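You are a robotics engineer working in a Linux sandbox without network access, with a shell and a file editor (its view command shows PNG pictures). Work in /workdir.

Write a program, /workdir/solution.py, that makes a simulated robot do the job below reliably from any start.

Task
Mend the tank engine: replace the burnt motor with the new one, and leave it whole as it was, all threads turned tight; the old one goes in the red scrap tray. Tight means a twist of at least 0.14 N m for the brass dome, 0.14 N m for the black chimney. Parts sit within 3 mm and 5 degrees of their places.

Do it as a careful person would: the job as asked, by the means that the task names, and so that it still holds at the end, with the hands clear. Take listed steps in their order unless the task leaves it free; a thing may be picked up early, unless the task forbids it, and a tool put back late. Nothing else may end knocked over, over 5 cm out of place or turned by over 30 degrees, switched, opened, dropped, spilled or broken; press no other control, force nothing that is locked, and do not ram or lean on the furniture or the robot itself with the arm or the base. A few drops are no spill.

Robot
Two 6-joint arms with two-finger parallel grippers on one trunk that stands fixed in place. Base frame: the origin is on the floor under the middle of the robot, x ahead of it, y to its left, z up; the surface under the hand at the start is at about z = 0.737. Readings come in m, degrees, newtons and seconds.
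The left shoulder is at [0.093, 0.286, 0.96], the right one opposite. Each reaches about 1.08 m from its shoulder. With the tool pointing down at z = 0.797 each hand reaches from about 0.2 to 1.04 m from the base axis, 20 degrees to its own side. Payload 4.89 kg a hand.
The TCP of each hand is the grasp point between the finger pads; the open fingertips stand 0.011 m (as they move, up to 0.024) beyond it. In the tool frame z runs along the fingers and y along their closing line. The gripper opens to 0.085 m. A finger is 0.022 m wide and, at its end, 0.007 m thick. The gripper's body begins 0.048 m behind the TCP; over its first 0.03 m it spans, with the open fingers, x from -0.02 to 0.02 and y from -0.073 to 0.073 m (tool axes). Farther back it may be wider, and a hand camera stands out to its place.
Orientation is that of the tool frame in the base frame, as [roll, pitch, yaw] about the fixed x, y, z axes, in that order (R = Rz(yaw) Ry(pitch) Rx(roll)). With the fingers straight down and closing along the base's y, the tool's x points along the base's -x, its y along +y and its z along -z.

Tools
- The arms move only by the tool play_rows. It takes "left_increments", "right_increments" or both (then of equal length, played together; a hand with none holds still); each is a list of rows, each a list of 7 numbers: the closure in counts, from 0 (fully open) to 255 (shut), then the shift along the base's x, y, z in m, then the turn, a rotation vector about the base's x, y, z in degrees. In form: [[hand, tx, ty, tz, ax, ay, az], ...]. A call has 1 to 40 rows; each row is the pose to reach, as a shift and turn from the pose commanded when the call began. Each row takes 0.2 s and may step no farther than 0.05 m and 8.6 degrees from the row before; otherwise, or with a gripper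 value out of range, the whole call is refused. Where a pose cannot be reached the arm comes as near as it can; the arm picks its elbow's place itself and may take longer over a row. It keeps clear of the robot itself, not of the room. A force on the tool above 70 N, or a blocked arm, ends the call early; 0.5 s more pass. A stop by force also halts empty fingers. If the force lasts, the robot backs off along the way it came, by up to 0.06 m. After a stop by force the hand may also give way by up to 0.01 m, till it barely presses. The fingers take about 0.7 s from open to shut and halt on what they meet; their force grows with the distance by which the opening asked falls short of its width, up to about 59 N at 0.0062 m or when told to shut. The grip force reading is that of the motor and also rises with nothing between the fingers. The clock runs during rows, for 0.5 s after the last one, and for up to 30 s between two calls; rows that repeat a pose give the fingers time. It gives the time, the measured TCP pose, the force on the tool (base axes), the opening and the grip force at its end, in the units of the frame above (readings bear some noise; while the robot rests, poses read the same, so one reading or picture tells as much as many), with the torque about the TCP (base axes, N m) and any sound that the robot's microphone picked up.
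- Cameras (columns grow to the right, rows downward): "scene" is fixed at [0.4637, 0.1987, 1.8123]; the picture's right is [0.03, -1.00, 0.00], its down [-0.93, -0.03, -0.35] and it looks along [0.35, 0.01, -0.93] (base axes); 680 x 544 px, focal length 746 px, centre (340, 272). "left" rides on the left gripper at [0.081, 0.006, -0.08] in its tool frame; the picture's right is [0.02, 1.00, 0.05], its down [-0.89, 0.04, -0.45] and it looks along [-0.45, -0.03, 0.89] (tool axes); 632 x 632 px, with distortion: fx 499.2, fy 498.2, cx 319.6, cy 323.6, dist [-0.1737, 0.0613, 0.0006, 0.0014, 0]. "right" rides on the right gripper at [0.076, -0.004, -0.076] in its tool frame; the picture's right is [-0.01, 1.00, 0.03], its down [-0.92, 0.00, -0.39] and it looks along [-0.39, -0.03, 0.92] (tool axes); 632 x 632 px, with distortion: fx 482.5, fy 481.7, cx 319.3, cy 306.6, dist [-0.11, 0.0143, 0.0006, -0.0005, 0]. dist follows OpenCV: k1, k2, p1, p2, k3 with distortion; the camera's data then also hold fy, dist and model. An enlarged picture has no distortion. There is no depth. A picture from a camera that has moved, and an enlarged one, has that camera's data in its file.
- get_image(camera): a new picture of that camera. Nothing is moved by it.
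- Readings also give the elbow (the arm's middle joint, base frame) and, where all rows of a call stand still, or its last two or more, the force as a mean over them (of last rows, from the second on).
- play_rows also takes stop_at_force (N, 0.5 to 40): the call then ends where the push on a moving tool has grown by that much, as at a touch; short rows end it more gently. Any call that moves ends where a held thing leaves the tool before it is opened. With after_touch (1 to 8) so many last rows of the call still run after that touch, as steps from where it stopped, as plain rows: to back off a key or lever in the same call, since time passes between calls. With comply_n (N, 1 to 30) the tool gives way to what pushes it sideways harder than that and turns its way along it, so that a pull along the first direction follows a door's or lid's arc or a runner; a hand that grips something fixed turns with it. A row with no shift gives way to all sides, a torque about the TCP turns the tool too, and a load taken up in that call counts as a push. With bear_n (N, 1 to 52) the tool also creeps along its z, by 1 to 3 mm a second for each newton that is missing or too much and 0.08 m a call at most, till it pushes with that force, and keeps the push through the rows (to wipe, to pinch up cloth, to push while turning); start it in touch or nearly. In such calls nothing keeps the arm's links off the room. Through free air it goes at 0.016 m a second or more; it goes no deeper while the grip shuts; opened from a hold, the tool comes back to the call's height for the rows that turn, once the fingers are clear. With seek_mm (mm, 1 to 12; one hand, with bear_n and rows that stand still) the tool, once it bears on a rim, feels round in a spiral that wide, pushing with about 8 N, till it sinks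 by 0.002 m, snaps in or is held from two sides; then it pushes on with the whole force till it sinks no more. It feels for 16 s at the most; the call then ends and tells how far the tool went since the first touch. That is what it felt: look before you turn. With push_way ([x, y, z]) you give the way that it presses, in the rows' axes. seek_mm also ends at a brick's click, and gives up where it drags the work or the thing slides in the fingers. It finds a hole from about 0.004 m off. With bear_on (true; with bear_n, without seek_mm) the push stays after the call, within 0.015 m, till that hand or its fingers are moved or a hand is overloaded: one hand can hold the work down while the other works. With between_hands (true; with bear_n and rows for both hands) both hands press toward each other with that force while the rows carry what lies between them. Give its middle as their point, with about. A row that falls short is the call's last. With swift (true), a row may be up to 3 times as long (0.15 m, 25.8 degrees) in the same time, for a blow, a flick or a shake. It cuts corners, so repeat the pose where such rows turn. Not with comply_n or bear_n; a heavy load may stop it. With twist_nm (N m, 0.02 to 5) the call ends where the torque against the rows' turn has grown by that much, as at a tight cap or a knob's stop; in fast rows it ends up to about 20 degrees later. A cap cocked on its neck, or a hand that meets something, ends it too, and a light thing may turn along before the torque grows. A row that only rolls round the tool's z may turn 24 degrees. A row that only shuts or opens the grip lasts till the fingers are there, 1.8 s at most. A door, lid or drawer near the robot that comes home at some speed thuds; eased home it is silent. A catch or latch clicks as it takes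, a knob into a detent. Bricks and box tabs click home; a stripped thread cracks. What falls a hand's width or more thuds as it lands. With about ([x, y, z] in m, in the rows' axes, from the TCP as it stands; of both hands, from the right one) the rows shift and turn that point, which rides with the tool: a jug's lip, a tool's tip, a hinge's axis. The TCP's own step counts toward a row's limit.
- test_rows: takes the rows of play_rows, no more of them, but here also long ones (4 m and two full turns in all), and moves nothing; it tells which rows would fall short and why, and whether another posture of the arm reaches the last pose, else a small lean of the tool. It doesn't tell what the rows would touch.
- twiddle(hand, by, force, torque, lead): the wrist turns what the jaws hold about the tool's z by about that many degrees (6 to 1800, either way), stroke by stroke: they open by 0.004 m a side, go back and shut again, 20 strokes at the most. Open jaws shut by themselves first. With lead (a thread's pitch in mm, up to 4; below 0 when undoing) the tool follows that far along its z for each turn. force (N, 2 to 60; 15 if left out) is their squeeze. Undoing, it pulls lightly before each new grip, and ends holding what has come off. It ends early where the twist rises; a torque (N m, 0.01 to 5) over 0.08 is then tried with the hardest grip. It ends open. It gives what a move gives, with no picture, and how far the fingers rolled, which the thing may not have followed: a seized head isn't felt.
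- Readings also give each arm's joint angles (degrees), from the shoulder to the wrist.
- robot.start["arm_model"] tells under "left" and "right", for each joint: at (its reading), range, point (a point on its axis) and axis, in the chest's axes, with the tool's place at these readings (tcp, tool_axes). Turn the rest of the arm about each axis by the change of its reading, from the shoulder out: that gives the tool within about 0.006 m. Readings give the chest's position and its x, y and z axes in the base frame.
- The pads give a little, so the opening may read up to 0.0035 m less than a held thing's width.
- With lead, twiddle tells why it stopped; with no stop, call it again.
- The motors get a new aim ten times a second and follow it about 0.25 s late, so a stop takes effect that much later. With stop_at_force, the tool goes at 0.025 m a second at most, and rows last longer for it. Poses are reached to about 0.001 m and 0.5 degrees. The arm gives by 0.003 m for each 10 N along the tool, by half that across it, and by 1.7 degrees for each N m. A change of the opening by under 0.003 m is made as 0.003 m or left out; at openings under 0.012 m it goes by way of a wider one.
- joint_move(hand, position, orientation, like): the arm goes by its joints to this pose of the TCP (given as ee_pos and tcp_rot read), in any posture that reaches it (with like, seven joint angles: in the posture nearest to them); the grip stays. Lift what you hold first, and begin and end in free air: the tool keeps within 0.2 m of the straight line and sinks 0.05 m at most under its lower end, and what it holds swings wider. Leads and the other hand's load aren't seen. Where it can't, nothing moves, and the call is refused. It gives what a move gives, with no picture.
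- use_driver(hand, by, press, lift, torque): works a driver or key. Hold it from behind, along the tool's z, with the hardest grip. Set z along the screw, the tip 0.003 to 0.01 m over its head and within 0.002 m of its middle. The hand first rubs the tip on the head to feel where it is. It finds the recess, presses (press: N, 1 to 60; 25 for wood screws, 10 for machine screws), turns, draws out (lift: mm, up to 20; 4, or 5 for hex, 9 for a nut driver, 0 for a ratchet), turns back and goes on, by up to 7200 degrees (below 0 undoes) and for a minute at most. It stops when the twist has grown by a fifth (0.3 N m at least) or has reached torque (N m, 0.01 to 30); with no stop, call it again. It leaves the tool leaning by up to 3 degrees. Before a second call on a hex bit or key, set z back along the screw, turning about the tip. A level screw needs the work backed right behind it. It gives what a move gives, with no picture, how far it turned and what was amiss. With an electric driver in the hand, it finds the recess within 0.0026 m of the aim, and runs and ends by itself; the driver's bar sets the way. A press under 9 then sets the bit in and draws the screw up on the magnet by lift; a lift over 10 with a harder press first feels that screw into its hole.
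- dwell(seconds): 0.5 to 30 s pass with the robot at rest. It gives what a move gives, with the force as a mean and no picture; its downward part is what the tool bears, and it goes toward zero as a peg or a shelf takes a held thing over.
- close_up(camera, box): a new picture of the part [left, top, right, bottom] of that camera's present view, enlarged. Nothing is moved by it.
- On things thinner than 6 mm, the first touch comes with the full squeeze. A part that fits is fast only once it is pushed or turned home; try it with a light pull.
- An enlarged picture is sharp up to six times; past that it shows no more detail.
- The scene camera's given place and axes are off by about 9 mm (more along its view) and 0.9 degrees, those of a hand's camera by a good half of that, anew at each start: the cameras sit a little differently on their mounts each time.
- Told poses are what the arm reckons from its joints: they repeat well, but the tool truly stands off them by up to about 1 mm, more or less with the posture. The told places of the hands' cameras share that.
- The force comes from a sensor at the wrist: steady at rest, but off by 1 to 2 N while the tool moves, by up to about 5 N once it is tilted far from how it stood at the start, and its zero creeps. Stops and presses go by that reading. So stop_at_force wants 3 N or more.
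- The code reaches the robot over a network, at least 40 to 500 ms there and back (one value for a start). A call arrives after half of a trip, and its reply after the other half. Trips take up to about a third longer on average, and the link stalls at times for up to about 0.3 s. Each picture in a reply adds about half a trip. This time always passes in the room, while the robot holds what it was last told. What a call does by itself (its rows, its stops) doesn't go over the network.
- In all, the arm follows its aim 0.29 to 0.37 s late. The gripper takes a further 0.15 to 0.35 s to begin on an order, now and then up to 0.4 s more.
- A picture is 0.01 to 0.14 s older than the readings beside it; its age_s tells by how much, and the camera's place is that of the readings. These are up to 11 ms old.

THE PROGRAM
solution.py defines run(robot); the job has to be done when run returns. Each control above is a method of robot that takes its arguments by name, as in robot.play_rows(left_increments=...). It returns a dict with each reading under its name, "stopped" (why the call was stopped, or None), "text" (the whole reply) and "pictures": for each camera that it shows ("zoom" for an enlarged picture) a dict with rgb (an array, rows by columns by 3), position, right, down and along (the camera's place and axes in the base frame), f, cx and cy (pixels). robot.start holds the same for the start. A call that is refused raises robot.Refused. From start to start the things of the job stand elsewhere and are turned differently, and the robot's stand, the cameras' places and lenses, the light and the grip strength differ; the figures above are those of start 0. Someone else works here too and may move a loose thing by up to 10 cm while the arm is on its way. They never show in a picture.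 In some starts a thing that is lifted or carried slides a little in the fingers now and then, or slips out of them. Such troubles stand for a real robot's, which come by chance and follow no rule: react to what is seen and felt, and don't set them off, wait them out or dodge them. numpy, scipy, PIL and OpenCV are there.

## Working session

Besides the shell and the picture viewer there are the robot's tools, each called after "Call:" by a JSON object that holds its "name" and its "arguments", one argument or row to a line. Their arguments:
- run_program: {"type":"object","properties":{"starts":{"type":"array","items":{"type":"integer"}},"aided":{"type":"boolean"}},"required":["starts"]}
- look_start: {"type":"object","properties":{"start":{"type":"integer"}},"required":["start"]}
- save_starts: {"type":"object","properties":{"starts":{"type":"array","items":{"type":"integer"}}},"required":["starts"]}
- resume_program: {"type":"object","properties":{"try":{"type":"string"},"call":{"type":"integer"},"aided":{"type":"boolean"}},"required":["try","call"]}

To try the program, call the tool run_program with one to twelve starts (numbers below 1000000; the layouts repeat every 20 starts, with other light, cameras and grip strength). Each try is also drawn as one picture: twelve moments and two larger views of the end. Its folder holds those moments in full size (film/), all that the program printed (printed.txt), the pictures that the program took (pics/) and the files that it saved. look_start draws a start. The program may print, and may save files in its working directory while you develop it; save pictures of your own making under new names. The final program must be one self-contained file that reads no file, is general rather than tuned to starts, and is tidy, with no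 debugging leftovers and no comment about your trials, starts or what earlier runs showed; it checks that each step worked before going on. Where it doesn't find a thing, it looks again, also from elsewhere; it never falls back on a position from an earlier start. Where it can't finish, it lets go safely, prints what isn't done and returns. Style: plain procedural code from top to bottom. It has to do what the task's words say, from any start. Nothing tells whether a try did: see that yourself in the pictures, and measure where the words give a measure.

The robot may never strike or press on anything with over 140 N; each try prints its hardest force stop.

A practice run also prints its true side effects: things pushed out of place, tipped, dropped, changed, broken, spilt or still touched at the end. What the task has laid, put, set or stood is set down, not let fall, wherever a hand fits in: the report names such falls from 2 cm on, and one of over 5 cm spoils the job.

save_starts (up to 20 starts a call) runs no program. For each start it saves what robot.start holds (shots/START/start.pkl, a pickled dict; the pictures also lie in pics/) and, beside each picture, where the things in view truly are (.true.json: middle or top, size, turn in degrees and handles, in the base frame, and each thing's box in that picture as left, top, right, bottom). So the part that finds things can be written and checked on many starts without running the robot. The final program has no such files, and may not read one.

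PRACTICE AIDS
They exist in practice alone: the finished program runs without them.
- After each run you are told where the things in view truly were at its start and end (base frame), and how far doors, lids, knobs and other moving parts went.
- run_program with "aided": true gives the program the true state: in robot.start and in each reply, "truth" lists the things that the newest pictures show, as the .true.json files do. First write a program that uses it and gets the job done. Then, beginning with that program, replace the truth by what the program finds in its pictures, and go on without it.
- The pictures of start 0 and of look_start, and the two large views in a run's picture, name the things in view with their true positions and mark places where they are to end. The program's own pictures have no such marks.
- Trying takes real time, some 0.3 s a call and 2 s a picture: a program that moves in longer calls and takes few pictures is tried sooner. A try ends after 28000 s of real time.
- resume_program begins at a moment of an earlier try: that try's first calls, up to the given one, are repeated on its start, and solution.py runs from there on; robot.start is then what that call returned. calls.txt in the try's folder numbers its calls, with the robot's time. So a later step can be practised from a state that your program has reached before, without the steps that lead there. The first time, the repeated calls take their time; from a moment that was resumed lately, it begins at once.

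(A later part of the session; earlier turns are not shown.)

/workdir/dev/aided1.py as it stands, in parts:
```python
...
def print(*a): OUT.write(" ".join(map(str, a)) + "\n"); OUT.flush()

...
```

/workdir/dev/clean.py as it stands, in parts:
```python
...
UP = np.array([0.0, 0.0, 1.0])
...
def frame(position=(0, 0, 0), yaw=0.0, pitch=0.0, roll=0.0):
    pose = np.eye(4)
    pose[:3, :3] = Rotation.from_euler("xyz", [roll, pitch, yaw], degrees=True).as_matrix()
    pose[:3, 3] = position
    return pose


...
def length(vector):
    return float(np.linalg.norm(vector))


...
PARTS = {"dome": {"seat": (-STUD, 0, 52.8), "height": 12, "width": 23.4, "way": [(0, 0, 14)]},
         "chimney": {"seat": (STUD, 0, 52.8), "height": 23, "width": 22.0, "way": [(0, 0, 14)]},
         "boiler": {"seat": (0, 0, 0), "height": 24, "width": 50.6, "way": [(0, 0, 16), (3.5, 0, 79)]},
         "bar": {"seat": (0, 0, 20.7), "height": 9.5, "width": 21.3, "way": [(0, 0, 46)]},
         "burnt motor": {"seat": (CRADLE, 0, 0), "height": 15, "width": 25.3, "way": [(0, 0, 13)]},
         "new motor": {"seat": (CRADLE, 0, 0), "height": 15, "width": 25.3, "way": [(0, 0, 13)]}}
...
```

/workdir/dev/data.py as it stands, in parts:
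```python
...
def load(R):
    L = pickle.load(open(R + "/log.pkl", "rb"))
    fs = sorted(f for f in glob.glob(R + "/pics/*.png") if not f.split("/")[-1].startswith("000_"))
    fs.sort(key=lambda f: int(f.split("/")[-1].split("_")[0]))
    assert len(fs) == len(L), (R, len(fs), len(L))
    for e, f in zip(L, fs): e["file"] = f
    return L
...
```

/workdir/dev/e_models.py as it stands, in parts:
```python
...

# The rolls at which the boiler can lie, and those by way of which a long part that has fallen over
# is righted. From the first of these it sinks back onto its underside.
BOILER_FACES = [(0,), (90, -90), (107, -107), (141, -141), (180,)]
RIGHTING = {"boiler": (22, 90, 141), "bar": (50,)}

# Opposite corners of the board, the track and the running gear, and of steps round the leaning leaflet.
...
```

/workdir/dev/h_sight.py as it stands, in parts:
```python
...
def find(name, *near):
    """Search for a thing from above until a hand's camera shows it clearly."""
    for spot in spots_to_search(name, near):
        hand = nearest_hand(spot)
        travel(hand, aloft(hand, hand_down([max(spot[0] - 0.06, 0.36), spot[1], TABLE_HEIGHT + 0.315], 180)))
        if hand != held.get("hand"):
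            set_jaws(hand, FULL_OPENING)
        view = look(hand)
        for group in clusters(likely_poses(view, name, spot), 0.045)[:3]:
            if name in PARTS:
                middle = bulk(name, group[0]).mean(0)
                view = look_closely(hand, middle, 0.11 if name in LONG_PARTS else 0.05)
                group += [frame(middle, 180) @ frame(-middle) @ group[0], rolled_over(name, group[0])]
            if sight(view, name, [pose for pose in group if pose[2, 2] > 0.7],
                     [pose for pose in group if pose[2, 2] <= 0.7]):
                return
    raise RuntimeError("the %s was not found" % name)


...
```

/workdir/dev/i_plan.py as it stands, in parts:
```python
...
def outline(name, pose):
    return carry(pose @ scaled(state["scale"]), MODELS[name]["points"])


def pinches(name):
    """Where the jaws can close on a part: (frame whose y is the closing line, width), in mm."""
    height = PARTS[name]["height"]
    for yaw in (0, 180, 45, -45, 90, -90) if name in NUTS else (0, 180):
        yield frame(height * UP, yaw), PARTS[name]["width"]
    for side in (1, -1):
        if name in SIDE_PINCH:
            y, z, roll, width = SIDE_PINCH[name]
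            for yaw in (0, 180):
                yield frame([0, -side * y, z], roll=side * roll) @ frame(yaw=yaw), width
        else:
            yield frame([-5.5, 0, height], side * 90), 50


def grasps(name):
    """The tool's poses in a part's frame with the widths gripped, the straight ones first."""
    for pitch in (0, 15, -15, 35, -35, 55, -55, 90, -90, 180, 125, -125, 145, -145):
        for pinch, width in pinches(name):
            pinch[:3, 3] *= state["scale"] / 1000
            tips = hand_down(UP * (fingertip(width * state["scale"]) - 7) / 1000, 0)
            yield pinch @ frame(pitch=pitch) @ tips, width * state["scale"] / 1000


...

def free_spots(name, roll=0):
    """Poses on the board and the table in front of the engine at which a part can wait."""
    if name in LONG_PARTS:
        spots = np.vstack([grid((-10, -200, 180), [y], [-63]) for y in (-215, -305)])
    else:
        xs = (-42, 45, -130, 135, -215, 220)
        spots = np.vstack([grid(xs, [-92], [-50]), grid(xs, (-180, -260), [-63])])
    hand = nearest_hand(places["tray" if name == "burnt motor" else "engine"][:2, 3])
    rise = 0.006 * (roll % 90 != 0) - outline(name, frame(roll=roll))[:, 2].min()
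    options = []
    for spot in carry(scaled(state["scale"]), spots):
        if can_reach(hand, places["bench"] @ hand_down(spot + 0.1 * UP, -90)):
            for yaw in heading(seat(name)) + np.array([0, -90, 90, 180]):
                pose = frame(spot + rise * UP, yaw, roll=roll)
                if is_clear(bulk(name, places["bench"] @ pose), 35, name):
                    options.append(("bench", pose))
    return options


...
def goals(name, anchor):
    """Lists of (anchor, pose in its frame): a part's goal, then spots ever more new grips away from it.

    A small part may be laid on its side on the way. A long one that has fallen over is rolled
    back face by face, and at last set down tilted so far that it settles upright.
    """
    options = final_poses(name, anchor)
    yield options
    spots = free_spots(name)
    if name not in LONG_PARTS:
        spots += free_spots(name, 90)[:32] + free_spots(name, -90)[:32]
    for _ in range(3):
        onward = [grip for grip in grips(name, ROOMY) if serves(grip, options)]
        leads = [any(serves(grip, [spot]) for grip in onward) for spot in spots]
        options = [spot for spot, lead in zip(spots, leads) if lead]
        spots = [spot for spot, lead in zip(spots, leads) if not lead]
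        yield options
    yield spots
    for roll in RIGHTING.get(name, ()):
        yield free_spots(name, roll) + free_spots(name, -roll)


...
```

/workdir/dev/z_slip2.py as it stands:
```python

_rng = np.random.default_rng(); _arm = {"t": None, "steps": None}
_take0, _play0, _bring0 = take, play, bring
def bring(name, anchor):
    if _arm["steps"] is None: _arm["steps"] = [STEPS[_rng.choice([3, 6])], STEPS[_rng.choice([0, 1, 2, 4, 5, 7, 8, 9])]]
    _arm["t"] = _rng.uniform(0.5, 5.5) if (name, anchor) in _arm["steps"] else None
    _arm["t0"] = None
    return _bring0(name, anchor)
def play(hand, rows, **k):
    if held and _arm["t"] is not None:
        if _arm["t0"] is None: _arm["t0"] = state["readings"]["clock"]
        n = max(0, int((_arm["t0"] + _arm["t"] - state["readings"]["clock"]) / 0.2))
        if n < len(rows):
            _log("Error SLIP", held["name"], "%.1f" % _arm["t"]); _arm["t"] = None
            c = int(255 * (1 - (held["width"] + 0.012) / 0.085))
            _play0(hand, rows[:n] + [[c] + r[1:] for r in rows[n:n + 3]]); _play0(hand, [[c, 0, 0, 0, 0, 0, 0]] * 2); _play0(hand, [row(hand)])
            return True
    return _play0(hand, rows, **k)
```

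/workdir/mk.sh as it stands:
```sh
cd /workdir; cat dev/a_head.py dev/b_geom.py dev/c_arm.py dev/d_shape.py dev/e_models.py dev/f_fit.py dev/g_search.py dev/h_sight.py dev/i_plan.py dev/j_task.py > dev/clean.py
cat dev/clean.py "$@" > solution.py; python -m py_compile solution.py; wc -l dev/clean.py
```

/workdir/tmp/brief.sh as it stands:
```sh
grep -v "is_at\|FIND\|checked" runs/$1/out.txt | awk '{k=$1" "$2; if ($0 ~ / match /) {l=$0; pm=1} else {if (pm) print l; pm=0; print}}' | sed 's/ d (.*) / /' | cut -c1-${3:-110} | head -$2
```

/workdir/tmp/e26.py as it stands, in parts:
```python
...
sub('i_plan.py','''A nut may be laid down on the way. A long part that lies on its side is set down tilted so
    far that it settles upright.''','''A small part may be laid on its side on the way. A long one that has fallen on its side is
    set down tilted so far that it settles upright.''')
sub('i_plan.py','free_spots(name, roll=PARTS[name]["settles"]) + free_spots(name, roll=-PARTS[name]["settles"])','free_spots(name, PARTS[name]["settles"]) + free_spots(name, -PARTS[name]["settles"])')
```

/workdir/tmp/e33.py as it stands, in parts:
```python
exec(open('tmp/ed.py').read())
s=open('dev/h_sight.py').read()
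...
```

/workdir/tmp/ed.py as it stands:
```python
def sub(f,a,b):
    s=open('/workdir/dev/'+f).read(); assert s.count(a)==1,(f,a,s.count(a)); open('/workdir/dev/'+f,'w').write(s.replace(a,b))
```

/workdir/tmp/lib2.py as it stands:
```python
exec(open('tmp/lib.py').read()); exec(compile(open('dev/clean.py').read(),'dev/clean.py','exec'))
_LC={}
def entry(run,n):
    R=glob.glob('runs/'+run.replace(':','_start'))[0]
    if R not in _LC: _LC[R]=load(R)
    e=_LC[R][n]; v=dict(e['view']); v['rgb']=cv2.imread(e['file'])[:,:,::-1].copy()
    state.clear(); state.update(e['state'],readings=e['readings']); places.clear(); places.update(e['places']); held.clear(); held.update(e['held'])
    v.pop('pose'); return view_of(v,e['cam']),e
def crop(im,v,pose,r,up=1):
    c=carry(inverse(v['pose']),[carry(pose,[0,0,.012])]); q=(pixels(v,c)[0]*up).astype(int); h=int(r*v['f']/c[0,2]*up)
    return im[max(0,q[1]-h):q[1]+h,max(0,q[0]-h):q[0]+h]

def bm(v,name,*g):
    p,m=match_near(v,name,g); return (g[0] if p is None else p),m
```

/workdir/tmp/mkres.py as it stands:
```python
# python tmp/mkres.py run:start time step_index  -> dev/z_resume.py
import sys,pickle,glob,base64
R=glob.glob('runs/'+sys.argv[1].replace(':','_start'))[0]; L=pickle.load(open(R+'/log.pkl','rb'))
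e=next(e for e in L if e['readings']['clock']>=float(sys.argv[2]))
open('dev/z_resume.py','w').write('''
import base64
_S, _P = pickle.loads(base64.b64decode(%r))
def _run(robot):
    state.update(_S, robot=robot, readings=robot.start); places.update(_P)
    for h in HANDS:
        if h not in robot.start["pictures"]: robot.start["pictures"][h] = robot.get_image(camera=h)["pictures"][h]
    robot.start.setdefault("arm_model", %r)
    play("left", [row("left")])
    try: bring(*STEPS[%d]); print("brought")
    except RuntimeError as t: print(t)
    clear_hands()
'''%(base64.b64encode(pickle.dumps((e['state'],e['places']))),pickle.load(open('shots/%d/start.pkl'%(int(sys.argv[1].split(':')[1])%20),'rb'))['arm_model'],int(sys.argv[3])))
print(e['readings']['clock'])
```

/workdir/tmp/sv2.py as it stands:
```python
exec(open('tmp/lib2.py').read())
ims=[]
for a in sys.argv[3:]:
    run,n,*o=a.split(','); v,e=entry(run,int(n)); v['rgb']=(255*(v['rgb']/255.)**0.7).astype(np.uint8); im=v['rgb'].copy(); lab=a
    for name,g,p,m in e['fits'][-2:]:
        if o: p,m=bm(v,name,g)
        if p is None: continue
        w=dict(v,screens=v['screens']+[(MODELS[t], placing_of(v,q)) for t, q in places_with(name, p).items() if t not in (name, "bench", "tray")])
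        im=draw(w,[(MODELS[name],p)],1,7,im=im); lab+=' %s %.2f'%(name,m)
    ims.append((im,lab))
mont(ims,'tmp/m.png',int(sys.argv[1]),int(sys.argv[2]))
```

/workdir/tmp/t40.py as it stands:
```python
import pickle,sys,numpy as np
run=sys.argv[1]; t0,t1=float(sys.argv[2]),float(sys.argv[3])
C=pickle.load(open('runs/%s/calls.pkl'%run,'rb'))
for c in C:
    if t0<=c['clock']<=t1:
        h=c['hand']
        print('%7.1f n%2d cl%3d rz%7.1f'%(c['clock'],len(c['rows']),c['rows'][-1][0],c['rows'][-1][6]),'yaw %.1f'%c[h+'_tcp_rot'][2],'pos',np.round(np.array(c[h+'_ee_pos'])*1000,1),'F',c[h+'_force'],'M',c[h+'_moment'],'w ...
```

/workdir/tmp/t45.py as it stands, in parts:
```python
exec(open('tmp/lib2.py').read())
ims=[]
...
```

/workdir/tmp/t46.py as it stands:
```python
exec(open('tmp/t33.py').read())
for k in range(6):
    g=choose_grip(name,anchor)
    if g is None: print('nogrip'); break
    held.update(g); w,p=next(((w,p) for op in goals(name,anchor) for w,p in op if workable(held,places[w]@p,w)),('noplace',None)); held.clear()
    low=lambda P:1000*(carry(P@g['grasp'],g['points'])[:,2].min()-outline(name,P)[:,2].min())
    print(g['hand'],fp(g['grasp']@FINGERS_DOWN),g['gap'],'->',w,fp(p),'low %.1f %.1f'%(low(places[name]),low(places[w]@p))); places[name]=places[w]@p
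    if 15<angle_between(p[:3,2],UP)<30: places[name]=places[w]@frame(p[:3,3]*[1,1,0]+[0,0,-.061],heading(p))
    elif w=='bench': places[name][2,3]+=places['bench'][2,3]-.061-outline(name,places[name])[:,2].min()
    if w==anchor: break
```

View /workdir/tmp/m.png

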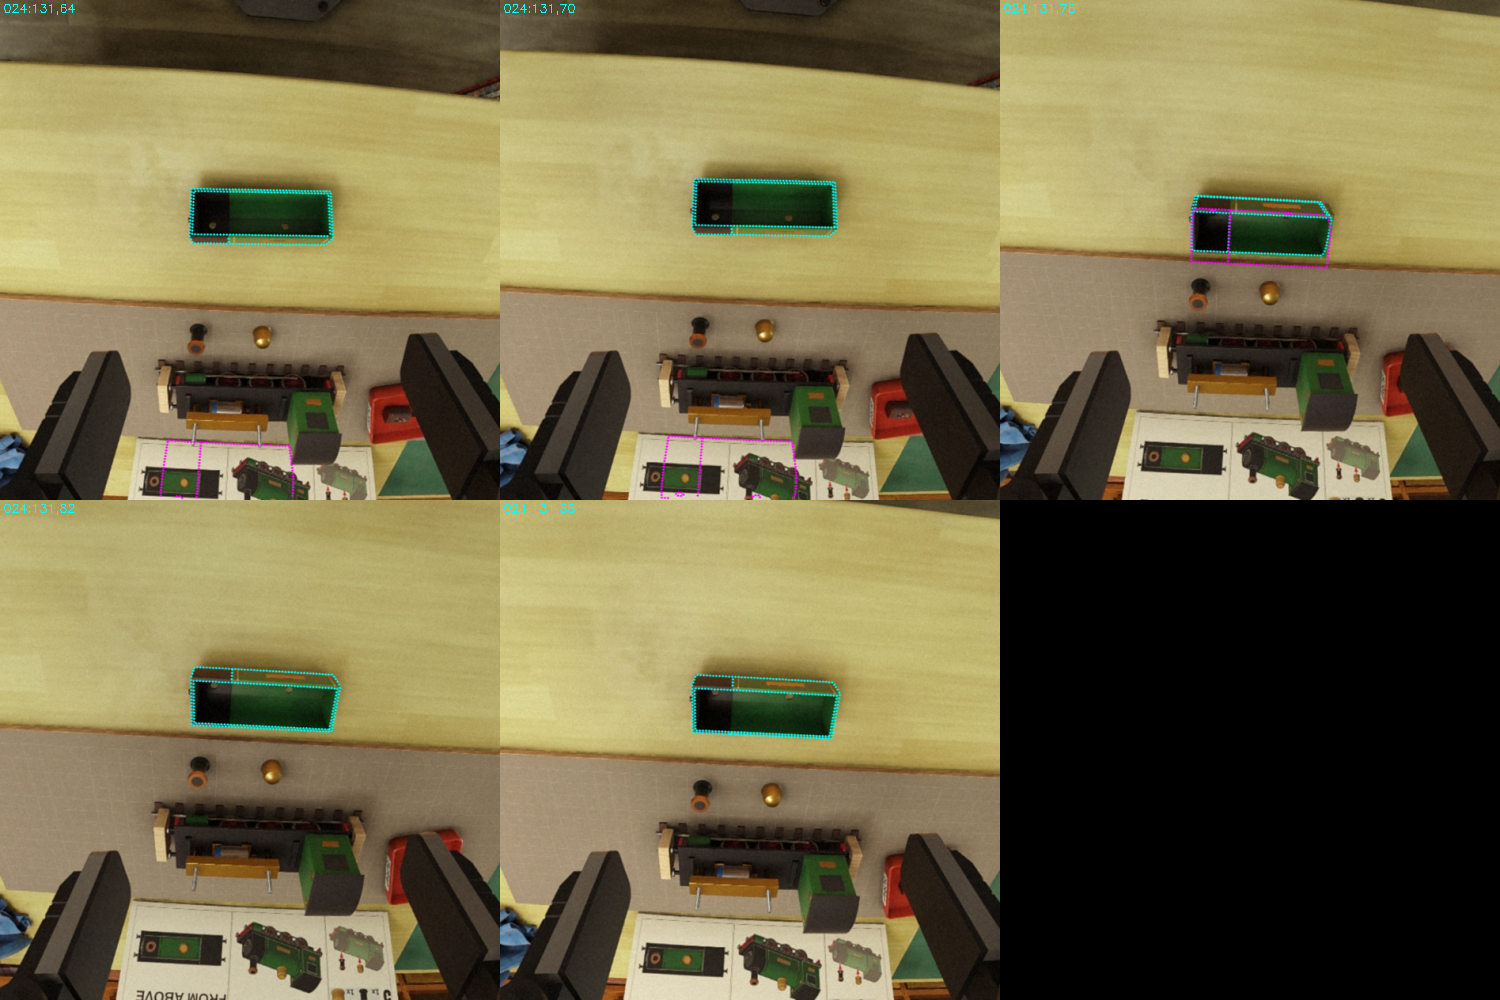

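```bash
cd /workdir && sed -i 's/^    assert len(fs) == len(L), (R, len(fs), len(L))/    fs = fs[len(fs) - len(L):]/' dev/data.py && python - <<'E'
exec(open('tmp/ed.py').read())
sub('e_models.py','''# The rolls at which the boiler can lie, and those by way of which a long part that has fallen over
# is righted. From the first of these it sinks back onto its underside.
BOILER_FACES = [(0,), (90, -90), (107, -107), (141, -141), (180,)]
RIGHTING = {"boiler": (22, 90, 141), "bar": (50,)}
''','''# The rolls at which the boiler can lie, and the rolls and pitches by way of which a long part that
# has fallen over is righted. From the first of these it sinks back onto its underside.
BOILER_FACES = [(0,), (90, -90), (140, -140), (180,)]
RIGHTING = {"boiler": [(22, 0), (0, -90), (180, 0)], "bar": [(50, 0)]}
''')
sub('i_plan.py','''    for roll in RIGHTING.get(name, ()):
        yield free_spots(name, roll) + free_spots(name, -roll)
''','''    for roll, pitch in RIGHTING.get(name, ()):
        yield free_spots(name, roll, pitch) + free_spots(name, -roll, pitch)
''')
sub('i_plan.py','''A long one that has fallen over is rolled
    back face by face, and at last set down tilted so far that it settles upright.''','''A long one that has fallen on its side is
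    set down tilted so far that it settles upright. A boiler on its back is stood on its end first.''')
sub('i_plan.py','def free_spots(name, roll=0):','def free_spots(name, roll=0, pitch=0):')
sub('i_plan.py','outline(name, frame(roll=roll))','outline(name, frame(pitch=pitch, roll=roll))')
sub('i_plan.py','frame(spot + rise * UP, yaw, roll=roll)','frame(spot + rise * UP, yaw, pitch, roll)')
sub('i_plan.py','''    for pitch in (0, 15, -15, 35, -35, 55, -55, 90, -90, 180, 125, -125, 145, -145):
''','''    steep = (180,) if name == "boiler" else (55, -55, 90, -90, 125, -125)  # the palm has to clear the boiler
    for pitch in (0, 15, -15, 35, -35, *steep, 145, -145):
''')
sub('h_sight.py','pose[2, 2] > 0.7],','pose[2, 2] > 0.9],')
sub('h_sight.py','pose[2, 2] <= 0.7])','pose[2, 2] <= 0.9])')
E
sh mk.sh dev/z_log.py dev/z_resume.py; python tmp/t46.py 024:131,497,boiler,engine; python tmp/t46.py 025:131,581,boiler,engine
```

```text
1523 dev/clean.py
024:131,497,boiler,engine (-13 -239 -10 y3 t180) ('right', '(8 0 12 y180 t145)', 0.02) 0.7s False
right (8 0 12 y180 t145) 0.02 -> bench (-10 -209 20 y0 t90) low 21.0 37.3
right (8 0 35 y0 t35) 0.02 -> bench (-10 -209 -61 y0 t0) low 72.9 17.0
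right (0 0 38 y0 t0) 0.02 -> engine (0 0 0 y0 t0) low 20.9 21.1
025:131,581,boiler,engine (-12 -203 -17 y2 t139) ('left', '(7 6 18 y148 t113)', 0.02) 0.8s False
left (7 6 18 y148 t113) 0.02 -> bench (-10 -209 20 y-90 t90) low 5.1 36.0
right (8 0 35 y0 t35) 0.02 -> bench (-10 -209 -61 y0 t0) low 72.9 17.0
right (0 0 38 y0 t0) 0.02 -> engine (0 0 0 y0 t0) low 20.9 21.0
```

```bash
cd /workdir && python - <<'E'
exec(open('tmp/ed.py').read())
sub('i_plan.py','''    steep = (180,) if name == "boiler" else (55, -55, 90, -90, 125, -125)  # the palm has to clear the boiler
    for pitch in (0, 15, -15, 35, -35, *steep, 145, -145):
''','''    steep = () if name == "boiler" else (55, -55, 90, -90, 125, -125, 145, -145)  # the palm would meet the boiler
    for pitch in (0, 15, -15, 35, -35, *steep):
''')
sub('i_plan.py','''        yield frame(height * UP, yaw), PARTS[name]["width"]
''','''        for roll in (0, 180) if name == "boiler" else (0,):
            yield frame(height * UP, yaw, roll=roll), PARTS[name]["width"]
''')
E
sh mk.sh dev/z_log.py dev/z_resume.py; python tmp/t46.py 024:131,497,boiler,engine | tail -3; python tmp/t46.py 025:131,581,boiler,engine
```

```text
1524 dev/clean.py
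right (8 -0 12 y0 t145) 0.02 -> bench (-10 -209 20 y0 t90) low 21.0 72.9
right (8 0 35 y0 t35) 0.02 -> bench (-10 -209 -61 y0 t0) low 72.9 17.0
right (0 0 38 y0 t0) 0.02 -> engine (0 0 0 y0 t0) low 20.9 21.1
025:131,581,boiler,engine (-12 -203 -17 y2 t139) ('right', '(0 -0 9 y0 t180)', 0.02) 0.7s False
right (0 -0 9 y0 t180) 0.02 -> bench (-10 -209 -10 y0 t180) low -0.8 25.0
right (8 -0 12 y0 t145) 0.02 -> bench (-10 -209 20 y0 t90) low 21.1 72.9
right (8 0 35 y0 t35) 0.02 -> bench (-10 -209 -61 y0 t0) low 72.9 17.0
right (0 0 38 y0 t0) 0.02 -> engine (0 0 0 y0 t0) low 20.9 21.0
```

Call:
{"name": "resume_program", "arguments": {
  "try": "024_start131",
  "call": 239
}}

```text
start 131: the program ran to its end; ended at 764 s after 114 calls; force stops 0; side effects: none; picture: runs/026_start131/film.png
truly, at the start (base frame, m): new motor middle [0.539, -0.388, 0.764], turned -147.0 degrees; saddle tank boiler middle [0.705, -0.18, 0.832], turned -98.0 degrees; brass dome middle [0.709, -0.148, 0.869], turned 32.0 degrees; black chimney middle [0.698, -0.229, 0.875], turned -98.0 degrees; engine scrap top [0.802, 0.076, 0.763], turned 6.0 degrees; tank engine chassis middle [0.708, -0.156, 0.821], turned -98.0 degrees
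truly, at the end (base frame, m): saddle tank boiler middle [0.704, -0.18, 0.832], turned -97.0 degrees; brass dome middle [0.621, -0.136, 0.77], turned 102.0 degrees; black chimney middle [0.61, -0.219, 0.776], turned -59.0 degrees; burnt motor middle [0.804, 0.076, 0.773], turned -98.0 degrees; engine scrap top [0.802, 0.076, 0.763], turned 6.0 degrees
brought
```

```bash
cd /workdir && sh tmp/brief.sh 026_start131 44 100
```

```text
 499.6 BRING ('boiler', 'engine')
 499.6   grip right (8.2 -0.0 11.6 | yaw 0.0 tilt 145.0) 0.02
 511.2     v2 boiler match 0.98 (469.5 -143.5 794.0 | yaw -94.6 tilt 178.6) 
 511.2 Error rival boiler 0.63 0.98
 511.2   FOUND boiler (-13.3 -237.6 -12.5 | yaw 2.8 tilt 178.6)
 531.2   take True
 542.8   lower down (-9.7 -208.7 20.2 | yaw -0.0 tilt 90.0) True short -0.3
 546.4     v3 boiler match 0.92 (498.4 -153.4 826.3 | yaw -108.6 tilt 89.7) 
 559.0   grip right (8.2 0.0 35.0 | yaw 0.0 tilt 35.0) 0.02
 621.8     v18 boiler match 0.83 (498.0 -152.8 826.1 | yaw -32.0 tilt 89.9) 
 621.8   FOUND boiler (-7.7 -208.2 19.6 | yaw 65.4 tilt 89.9)
 640.5   take True
 649.5   lower down (-9.7 -208.7 -61.1 | yaw -0.0 tilt 0.0) True short 1.3
 652.9     v19 boiler match 0.80 (498.1 -151.1 745.8 | yaw -97.6 tilt 0.1) 
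 668.2   grip right (0.0 0.0 37.6 | yaw 0.0 tilt 0.0) 0.02
 672.7     v23 boiler match 0.80 (497.9 -150.7 744.6 | yaw -97.5 tilt 0.1) 
 680.4   take False
 695.4   grip right (0.0 0.0 37.6 | yaw 0.0 tilt 0.0) 0.02
 706.2     v29 boiler match 0.94 (541.1 -88.4 744.4 | yaw -97.3 tilt 0.2) 
 706.2   FOUND boiler (-77.2 -173.8 -62.0 | yaw 0.2 tilt 0.2)
 706.2   take False
 725.9   grip right (0.0 0.0 37.6 | yaw 0.0 tilt 0.0) 0.02
 731.5     v33 boiler match 0.90 (541.4 -88.6 744.5 | yaw -97.2 tilt 0.2) 
 740.7   take True
 745.4     v36 boiler match 0.94 (702.7 -191.3 895.4 | yaw -97.3 tilt 0.2) HELD
 756.2   lower engine True short 0.1
 759.9     v37 boiler match 0.89 (703.2 -187.2 807.3 | yaw -97.1 tilt 0.3) 
 763.9 END cpu 52 views 38 calls 75
```

```bash
cd /workdir && for v in 7 8 9 10 17 18; do grep " v$v boiler" runs/026_start131/out.txt | head -2 | cut -c1-95; done; python tmp/t40.py 026_start131 672 681 | cut -c1-130; rm -f tmp/m.png; python tmp/sv2.py 3 330 026:131,3 026:131,7 026:131,8
```

```text
 564.5     v7 boiler match 0.45 (498.0 -153.8 826.5 | yaw 45.3 tilt 90.1) d (0.2 -0.4 -0.4 | ya
 570.8     v8 boiler match 0.70 (496.8 -153.5 827.3 | yaw -85.6 tilt 89.7) d (0.9 -1.6 -0.2 | y
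 570.8     v8 boiler match 0.68 (498.3 -153.6 826.6 | yaw -175.3 tilt 89.8) d (0.3 -0.1 -0.1 | 
 570.8     v9 boiler match 0.47 (497.5 -153.4 826.6 | yaw -48.5 tilt 89.9) d (-0.7 0.7 0.1 | ya
 621.8     v17 boiler match 0.69 (498.1 -152.8 826.0 | yaw -92.6 tilt 89.9) d (-0.3 -0.4 0.6 | 
 621.8     v17 boiler match 0.70 (498.2 -152.6 825.6 | yaw 20.0 tilt 90.1) d (-0.8 -0.3 0.8 | y
 621.8     v18 boiler match 0.83 (498.0 -152.8 826.1 | yaw -32.0 tilt 89.9) d (0.5 -0.1 -0.3 | 
  672.7 n15 cl 48 rz   89.5 yaw -97.6 pos [ 497.9 -150.6  859.5] F [0.6, 0.2, -0.4] M [-0.04, 0.07, 0.01] w 0.0693 g 0.0 
  674.8 n 3 cl 48 rz    0.1 yaw -97.6 pos [ 498.  -150.6  821.4] F [0.5, 0.4, -0.7] M [-0.04, 0.07, 0.03] w 0.0693 g 0.0 
  676.1 n 2 cl 48 rz    0.1 yaw -97.6 pos [ 498.2 -150.5  822.7] F [0.7, 0.5, -0.9] M [-0.06, 0.11, 0.01] w 0.0693 g 0.0 
  677.8 n 9 cl 48 rz    0.0 yaw -97.6 pos [ 498.9 -150.5  812.9] F [1.0, 0.6, 0.1] M [-0.02, 0.08, 0.03] w 0.0693 g 0.0 STOP
  678.9 n 1 cl 48 rz    0.0 yaw -97.6 pos [ 498.5 -150.9  813.6] F [0.7, 0.2, -0.6] M [-0.04, 0.11, -0.01] w 0.0693 g 0.1 
  680.4 n 3 cl 48 rz    0.0 yaw -97.6 pos [ 497.3 -150.6  854.1] F [0.6, 0.4, -1.1] M [-0.06, 0.09, -0.01] w 0.0693 g 0.1 
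```

View /workdir/tmp/m.png

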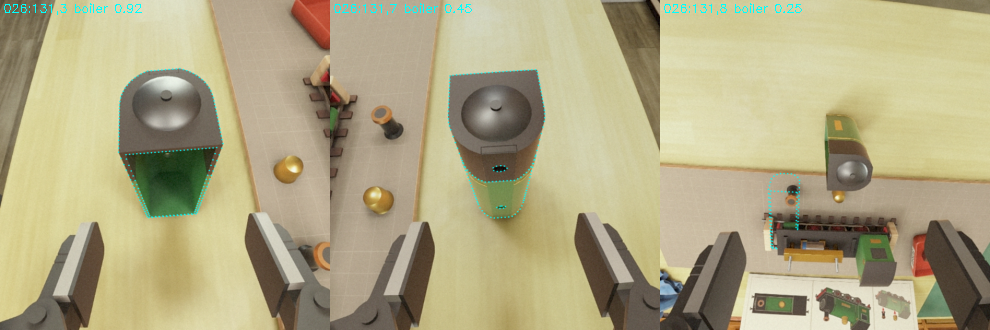

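```bash
cd /workdir && python tmp/mkres.py 024:113 735 6 && sh mk.sh dev/z_log.py dev/z_resume.py
```

```text
736.0
1524 dev/clean.py
```

Call:
{"name": "resume_program", "arguments": {
  "try": "024_start113",
  "call": 300
}}

```text
start 113: the program ran to its end; ended at 927 s after 73 calls; force stops 0; side effects: none; picture: runs/027_start113/film.png
truly, at the start (base frame, m): new motor middle [0.763, -0.36, 0.765], turned 18.0 degrees; saddle tank boiler middle [0.818, -0.151, 0.83], turned -93.0 degrees; brass dome middle [0.82, -0.118, 0.867], turned -93.0 degrees; black chimney middle [0.815, -0.2, 0.873], turned -93.0 degrees; engine scrap top [0.899, 0.115, 0.759], turned 21.0 degrees; red scrap tray middle [0.899, 0.115, 0.766], turned 21.0 degrees; tank engine chassis middle [0.819, -0.126, 0.819], turned -93.0 degrees
truly, at the end (base frame, m): new motor middle [0.817, -0.156, 0.814], turned -93.0 degrees; brass clamp bar middle [0.817, -0.159, 0.83], turned -93.0 degrees; saddle tank boiler middle [0.609, -0.128, 0.768], turned -93.0 degrees; brass dome middle [0.721, -0.285, 0.767], turned -59.0 degrees; black chimney middle [0.74, 0.056, 0.772], turned -55.0 degrees; burnt motor middle [0.899, 0.115, 0.769], turned -94.0 degrees; engine scrap top [0.899, 0.115, 0.759], turned 21.0 degrees
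brought
```

```bash
cd /workdir && sh mk.sh && cp dev/clean.py dev/clean_v7.py && python tmp/lint.py | head -3 && cat > tmp/t47.py <<'E'
exec(open('tmp/lib2.py').read())
D=[]
for R in sorted(glob.glob('runs/022_*')):
    run=R[5:].replace('_start',':'); L=load(R); _LC.clear(); _LC[R]=L
    for n,e in enumerate(L):
        F=[f for f in e['fits'] if f[0]=='boiler']
        if len(F)==1 and F[0][3]>.63:
            v,e=entry(run,n); _,g,p0,m0=F[0]; p,m=bm(v,'boiler',g); D.append((m0,m,1000*length((p-p0)[:3,3])))
D=np.array(D); print(len(D),'old min %.2f new min %.2f'%tuple(D[:,:2].min(0)),'change',np.percentile(D[:,1]-D[:,0],[0,5,50,100]).round(2),'mm',np.percentile(D[:,2],[50,95,100]).round(2))
E
timeout 250 python tmp/t47.py; timeout 320 python tmp/t18.py 800 2 | grep -c FAIL; sed 's/\[STEPS\[_rng.choice(\[3, 6\])\], STEPS\[_rng.choice(\[0, 1, 2, 4, 5, 7, 8, 9\])\]\]/[STEPS[2], STEPS[7]]/; s/uniform(0.5, 5.5)/uniform(1.8, 3.6) + 3.5 * (anchor == "bench")/' dev/z_slip2.py > dev/z_slip3.py; grep -n "STEPS\|uniform" dev/z_slip3.py; sh mk.sh dev/z_log.py dev/z_slip3.py
```

```text
1524 dev/clean.py
unused top: {'run'}
clear_hands unused set() undefined {'trouble'} shadows set()
run unused set() undefined {'trouble'} shadows set()
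62 old min 0.71 new min 0.71 change [-0.03 -0.    0.    0.02] mm [0.   0.08 0.31]
0
5:    if _arm["steps"] is None: _arm["steps"] = [STEPS[2], STEPS[7]]
6:    _arm["t"] = _rng.uniform(1.8, 3.6) + 3.5 * (anchor == "bench") if (name, anchor) in _arm["steps"] else None
1524 dev/clean.py
```

Call:
{"name": "run_program", "arguments": {
  "starts": [124,125,126,127,128,129,130,132]
}}

```text
start 124: the program ran to its end; ended at 1049 s after 449 calls; force stops 0; side effects: none; picture: runs/028_start124/film.png
truly, at the start (base frame, m): new motor middle [0.728, -0.212, 0.758], turned 121.0 degrees; saddle tank boiler middle [0.754, -0.012, 0.823], turned -91.0 degrees; brass dome middle [0.754, 0.021, 0.86], turned -91.0 degrees; black chimney middle [0.753, -0.062, 0.866], turned -91.0 degrees; engine scrap top [0.839, 0.289, 0.751], turned -89.0 degrees; red scrap tray middle [0.839, 0.289, 0.759], turned -89.0 degrees; tank engine chassis middle [0.754, 0.013, 0.812], turned -91.0 degrees
truly, at the end (base frame, m): new motor middle [0.753, -0.018, 0.807], turned -91.0 degrees; brass clamp bar middle [0.753, -0.022, 0.823], turned -91.0 degrees; saddle tank boiler middle [0.753, -0.014, 0.823], turned -90.0 degrees; brass dome middle [0.754, 0.019, 0.86], turned 31.0 degrees; black chimney middle [0.753, -0.064, 0.866], turned 43.0 degrees; burnt motor middle [0.84, 0.288, 0.761], turned -90.0 degrees; engine scrap top [0.839, 0.289, 0.751], turned -89.0 degrees
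The engine is mended, both nuts are tight and the burnt motor is in the scrap tray.

start 125: the program ran to its end; ended at 710 s after 360 calls; force stops 0; side effects: none; picture: runs/028_start125/film.png
truly, at the start (base frame, m): new motor middle [0.723, -0.447, 0.77], turned 51.0 degrees; saddle tank boiler middle [0.774, -0.253, 0.836], turned -105.0 degrees; brass dome middle [0.782, -0.22, 0.874], turned -34.0 degrees; black chimney middle [0.761, -0.302, 0.88], turned -105.0 degrees; engine scrap top [0.91, 0.009, 0.763], turned -69.0 degrees
truly, at the end (base frame, m): saddle tank boiler middle [0.773, -0.254, 0.836], turned -105.0 degrees; brass dome middle [0.782, -0.221, 0.874], turned -39.0 degrees; black chimney middle [0.76, -0.302, 0.88], turned -61.0 degrees; burnt motor middle [0.912, 0.012, 0.774], turned -105.0 degrees; engine scrap top [0.91, 0.009, 0.763], turned -69.0 degrees
The engine is mended, both nuts are tight and the burnt motor is in the scrap tray.

start 126: the program ran to its end; ended at 810 s after 408 calls; force stops 0; side effects: engine body was dropped, not set down; engine motor was dropped, not set down; picture: runs/028_start126/film.png
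truly, at the start (base frame, m): new motor middle [0.738, -0.229, 0.77], turned -12.0 degrees; saddle tank boiler middle [0.757, 0.027, 0.836], turned -77.0 degrees; brass dome middle [0.749, 0.06, 0.873], turned -77.0 degrees; black chimney middle [0.768, -0.022, 0.88], turned 173.0 degrees; engine scrap top [0.763, 0.33, 0.764], turned 127.0 degrees; tank engine chassis middle [0.751, 0.052, 0.824], turned -77.0 degrees; red scrap tray middle [0.763, 0.33, 0.771], turned 127.0 degrees
truly, at the end (base frame, m): saddle tank boiler middle [0.756, 0.026, 0.835], turned -77.0 degrees; brass dome middle [0.749, 0.059, 0.873], turned -144.0 degrees; black chimney middle [0.767, -0.022, 0.879], turned 113.0 degrees; burnt motor middle [0.764, 0.33, 0.774], turned -77.0 degrees; engine scrap top [0.763, 0.33, 0.764], turned 127.0 degrees
The engine is mended, both nuts are tight and the burnt motor is in the scrap tray.

start 127: the program ran to its end; ended at 643 s after 287 calls; force stops 0; side effects: none; picture: runs/028_start127/film.png
truly, at the start (base frame, m): new motor middle [0.711, -0.123, 0.767], turned 150.0 degrees; saddle tank boiler middle [0.745, 0.11, 0.834], turned -81.0 degrees; brass dome middle [0.74, 0.144, 0.874], turned -139.0 degrees; black chimney middle [0.753, 0.06, 0.879], turned -81.0 degrees; engine scrap top [0.804, 0.409, 0.761], turned -159.0 degrees; red scrap tray middle [0.804, 0.409, 0.768], turned -159.0 degrees; tank engine chassis middle [0.741, 0.136, 0.823], turned -81.0 degrees; engine project board middle [0.761, 0.139, 0.773], turned -81.0 degrees
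truly, at the end (base frame, m): new motor middle [0.711, -0.123, 0.767], turned 150.0 degrees; brass clamp bar middle [0.747, 0.103, 0.835], turned -82.0 degrees; saddle tank boiler middle [0.649, 0.082, 0.784], turned -77.0 degrees; brass dome middle [0.62, 0.307, 0.769], turned -30.0 degrees; black chimney middle [0.633, 0.22, 0.775], turned -14.0 degrees; burnt motor middle [0.746, 0.107, 0.818], turned -82.0 degrees; engine scrap top [0.804, 0.409, 0.761], turned -159.0 degrees
Stopped: the boiler did not get to the bench. Not done: boiler to the bench, bar to the bench, burnt motor to the tray, new motor to the engine, bar to the engine, boiler to the engine, dome to the engine, chimney to the engine.

start 128: the program ran to its end; ended at 655 s after 344 calls; force stops 0; side effects: none; picture: runs/028_start128/film.png
truly, at the start (base frame, m): new motor middle [0.659, -0.067, 0.754], turned -112.0 degrees; saddle tank boiler middle [0.72, 0.143, 0.819], turned -82.0 degrees; brass dome middle [0.716, 0.176, 0.857], turned 175.0 degrees; black chimney middle [0.727, 0.094, 0.862], turned -82.0 degrees; engine scrap top [0.76, 0.445, 0.748], turned -32.0 degrees; tank engine chassis middle [0.717, 0.168, 0.808], turned -82.0 degrees; red scrap tray middle [0.76, 0.445, 0.756], turned -32.0 degrees
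truly, at the end (base frame, m): saddle tank boiler middle [0.72, 0.143, 0.819], turned -83.0 degrees; brass dome middle [0.716, 0.176, 0.856], turned 18.0 degrees; black chimney middle [0.726, 0.095, 0.862], turned 94.0 degrees; burnt motor middle [0.76, 0.446, 0.758], turned -82.0 degrees; engine scrap top [0.76, 0.445, 0.748], turned -32.0 degrees
The engine is mended, both nuts are tight and the burnt motor is in the scrap tray.

start 129: the program ran to its end; ended at 1022 s after 508 calls; force stops 0; side effects: none; picture: runs/028_start129/film.png
truly, at the start (base frame, m): new motor middle [0.732, -0.118, 0.763], turned 4.0 degrees; saddle tank boiler middle [0.738, 0.171, 0.827], turned -81.0 degrees; brass dome middle [0.733, 0.203, 0.864], turned -81.0 degrees; black chimney middle [0.746, 0.122, 0.87], turned -81.0 degrees; engine scrap top [0.775, 0.446, 0.757], turned -85.0 degrees; tank engine chassis middle [0.734, 0.196, 0.816], turned -81.0 degrees
truly, at the end (base frame, m): saddle tank boiler middle [0.738, 0.169, 0.827], turned -81.0 degrees; brass dome middle [0.733, 0.202, 0.864], turned -127.0 degrees; black chimney middle [0.745, 0.121, 0.87], turned -128.0 degrees; burnt motor middle [0.776, 0.443, 0.767], turned -81.0 degrees; engine scrap top [0.775, 0.446, 0.757], turned -85.0 degrees
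The engine is mended, both nuts are tight and the burnt motor is in the scrap tray.

start 130: the program ran to its end; ended at 621 s after 316 calls; force stops 0; side effects: none; picture: runs/028_start130/film.png
truly, at the start (base frame, m): new motor middle [0.774, -0.083, 0.757], turned 135.0 degrees; saddle tank boiler middle [0.759, 0.19, 0.821], turned -76.0 degrees; brass dome middle [0.751, 0.222, 0.858], turned 23.0 degrees; black chimney middle [0.771, 0.143, 0.864], turned -119.0 degrees; engine scrap top [0.752, 0.485, 0.751], turned 169.0 degrees; tank engine chassis middle [0.753, 0.214, 0.81], turned -76.0 degrees; red scrap tray middle [0.752, 0.485, 0.759], turned 169.0 degrees; engine project board middle [0.771, 0.219, 0.763], turned -76.0 degrees
truly, at the end (base frame, m): saddle tank boiler middle [0.759, 0.19, 0.821], turned -77.0 degrees; brass dome middle [0.751, 0.222, 0.858], turned -91.0 degrees; black chimney middle [0.77, 0.143, 0.863], turned 173.0 degrees; burnt motor middle [0.752, 0.488, 0.761], turned -76.0 degrees; engine scrap top [0.752, 0.485, 0.751], turned 169.0 degrees
The engine is mended, both nuts are tight and the burnt motor is in the scrap tray.

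start 132: the program ran to its end; ended at 761 s after 344 calls; force stops 0; side effects: none; picture: runs/028_start132/film.png
truly, at the start (base frame, m): new motor middle [0.689, -0.339, 0.761], turned -133.0 degrees; saddle tank boiler middle [0.806, -0.112, 0.823], turned -91.0 degrees; brass dome middle [0.806, -0.08, 0.86], turned 118.0 degrees; black chimney middle [0.805, -0.16, 0.866], turned -131.0 degrees; engine scrap top [0.869, 0.157, 0.755], turned -169.0 degrees; tank engine chassis middle [0.806, -0.087, 0.813], turned -91.0 degrees
truly, at the end (base frame, m): saddle tank boiler middle [0.805, -0.112, 0.823], turned -91.0 degrees; brass dome middle [0.806, -0.081, 0.859], turned -153.0 degrees; black chimney middle [0.805, -0.16, 0.865], turned -39.0 degrees; burnt motor middle [0.869, 0.157, 0.765], turned -91.0 degrees; engine scrap top [0.869, 0.157, 0.755], turned -169.0 degrees
The engine is mended, both nuts are tight and the burnt motor is in the scrap tray.
```

```bash
cd /workdir && sh tmp/brief.sh 028_start126 400 125 | awk '/BRING \(.burnt/{p=1} /BRING \(.bar., .engine/{p=0} p' | head -50
```

```text
 272.0 BRING ('burnt motor', 'tray')
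 272.0   grip left (0.0 0.0 32.2 | yaw 0.0 tilt 0.0) 0.02
 276.1     v32 burnt motor match 0.94 (758.6 16.9 809.1 | yaw -77.0 tilt 0.2) 
 285.2   take True
 288.5     v33 tray match 0.96 (764.8 329.5 758.3 | yaw 127.0 tilt 0.3) 
 293.8   lower down (-296.6 76.5 -46.0 | yaw -0.0 tilt 0.3) True short 1.3
 297.1     v34 burnt motor match 0.99 (765.9 324.7 762.7 | yaw -76.9 tilt 0.4) 
 297.1 BRING ('new motor', 'engine')
 297.1   grip right (0.0 0.0 32.2 | yaw 0.0 tilt 0.0) 0.02
 316.4     v37 new motor match 0.94 (765.9 -311.5 757.3 | yaw -14.5 tilt 1.5) 
 316.4   FOUND new motor (323.1 -67.4 -51.1 | yaw 62.5 tilt 1.5)
 316.4   take False
 336.9   grip right (0.0 0.0 32.2 | yaw 0.0 tilt 0.0) 0.02
 347.3     v41 new motor match 0.94 (764.9 -311.3 758.2 | yaw -14.7 tilt 1.2) 
 356.1   take True
 358.4       TEXT right {} [-0.6  0.1  0.4] heard: thud / stopped in row 7 (right hand): the held thing left the tool; the co
 364.9     v43 new motor match 0.97 (713.6 -310.2 757.4 | yaw 109.3 tilt 0.3) 
 364.9   FOUND new motor (310.0 -118.0 -50.9 | yaw -173.8 tilt 0.3)
 385.9   grip right (0.0 0.0 32.2 | yaw 0.0 tilt 0.0) 0.02
 394.4     v47 new motor match 0.97 (713.5 -309.3 758.9 | yaw 109.1 tilt 0.3) 
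 403.0   take True
 405.7       TEXT right {} [-0.9  0.1 -0.2] heard: thud / stopped in row 9 (right hand): the held thing left the tool; the co
 409.5     v49 new motor match 0.96 (747.9 -294.4 756.6 | yaw 132.6 tilt 0.6) 
 409.5   FOUND new motor (302.4 -81.1 -51.7 | yaw -150.5 tilt 0.6)
 430.2   grip right (0.0 0.0 32.2 | yaw 0.0 tilt 0.0) 0.02
 438.8     v53 new motor match 0.96 (747.2 -293.8 758.5 | yaw 132.6 tilt 0.6) 
 447.5   take True
 487.9     v64 new motor match 0.98 (758.4 16.1 829.8 | yaw -77.5 tilt 0.4) HELD
 494.5   lower engine True short 0.6
 497.7     v66 new motor match 0.97 (759.2 16.7 809.2 | yaw -76.9 tilt 0.2) 
```

```bash
cd /workdir && sh tmp/brief.sh 028_start127 400 100 | awk '/SLIP/{p=1} p' | grep -v " match " | head -16; rm -f tmp/m.png; n=$(grep -o " v[0-9]* boiler" runs/028_start127/out.txt | tail -1 | tr -dc 0-9); python tmp/sv2.py 2 400 028:127,$((n-1)) 028:127,$n
```

```text
 241.2 Error SLIP boiler 5.3
 251.5 Error rival boiler 0.58 0.79
 251.5   FOUND boiler (9.6 -76.0 -36.7 | yaw -2.2 tilt 68.7)
 270.6 Error no grip
 270.6 Error make_room boiler
 270.6   grip left (0.0 0.0 40.9 | yaw 0.0 tilt 0.0) 0.02
 279.7   FOUND chimney (43.0 -198.2 -60.3 | yaw -98.2 tilt 0.3)
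 279.7   take False
 286.7 Error rival boiler 0.58 0.67
 286.7 Error rival boiler 0.52 0.87
 286.7   FOUND boiler (9.7 -82.1 -29.1 | yaw -5.0 tilt 73.8)
 306.9 Error no grip
 306.9 Error make_room boiler
 306.9   grip left (9.9 0.0 26.4 | yaw 0.0 tilt 35.0) 0.02
 319.4   take True
 327.2   lower down (-220.6 -94.4 -51.3 | yaw -90.0 tilt 0.0) True short 2.2
```

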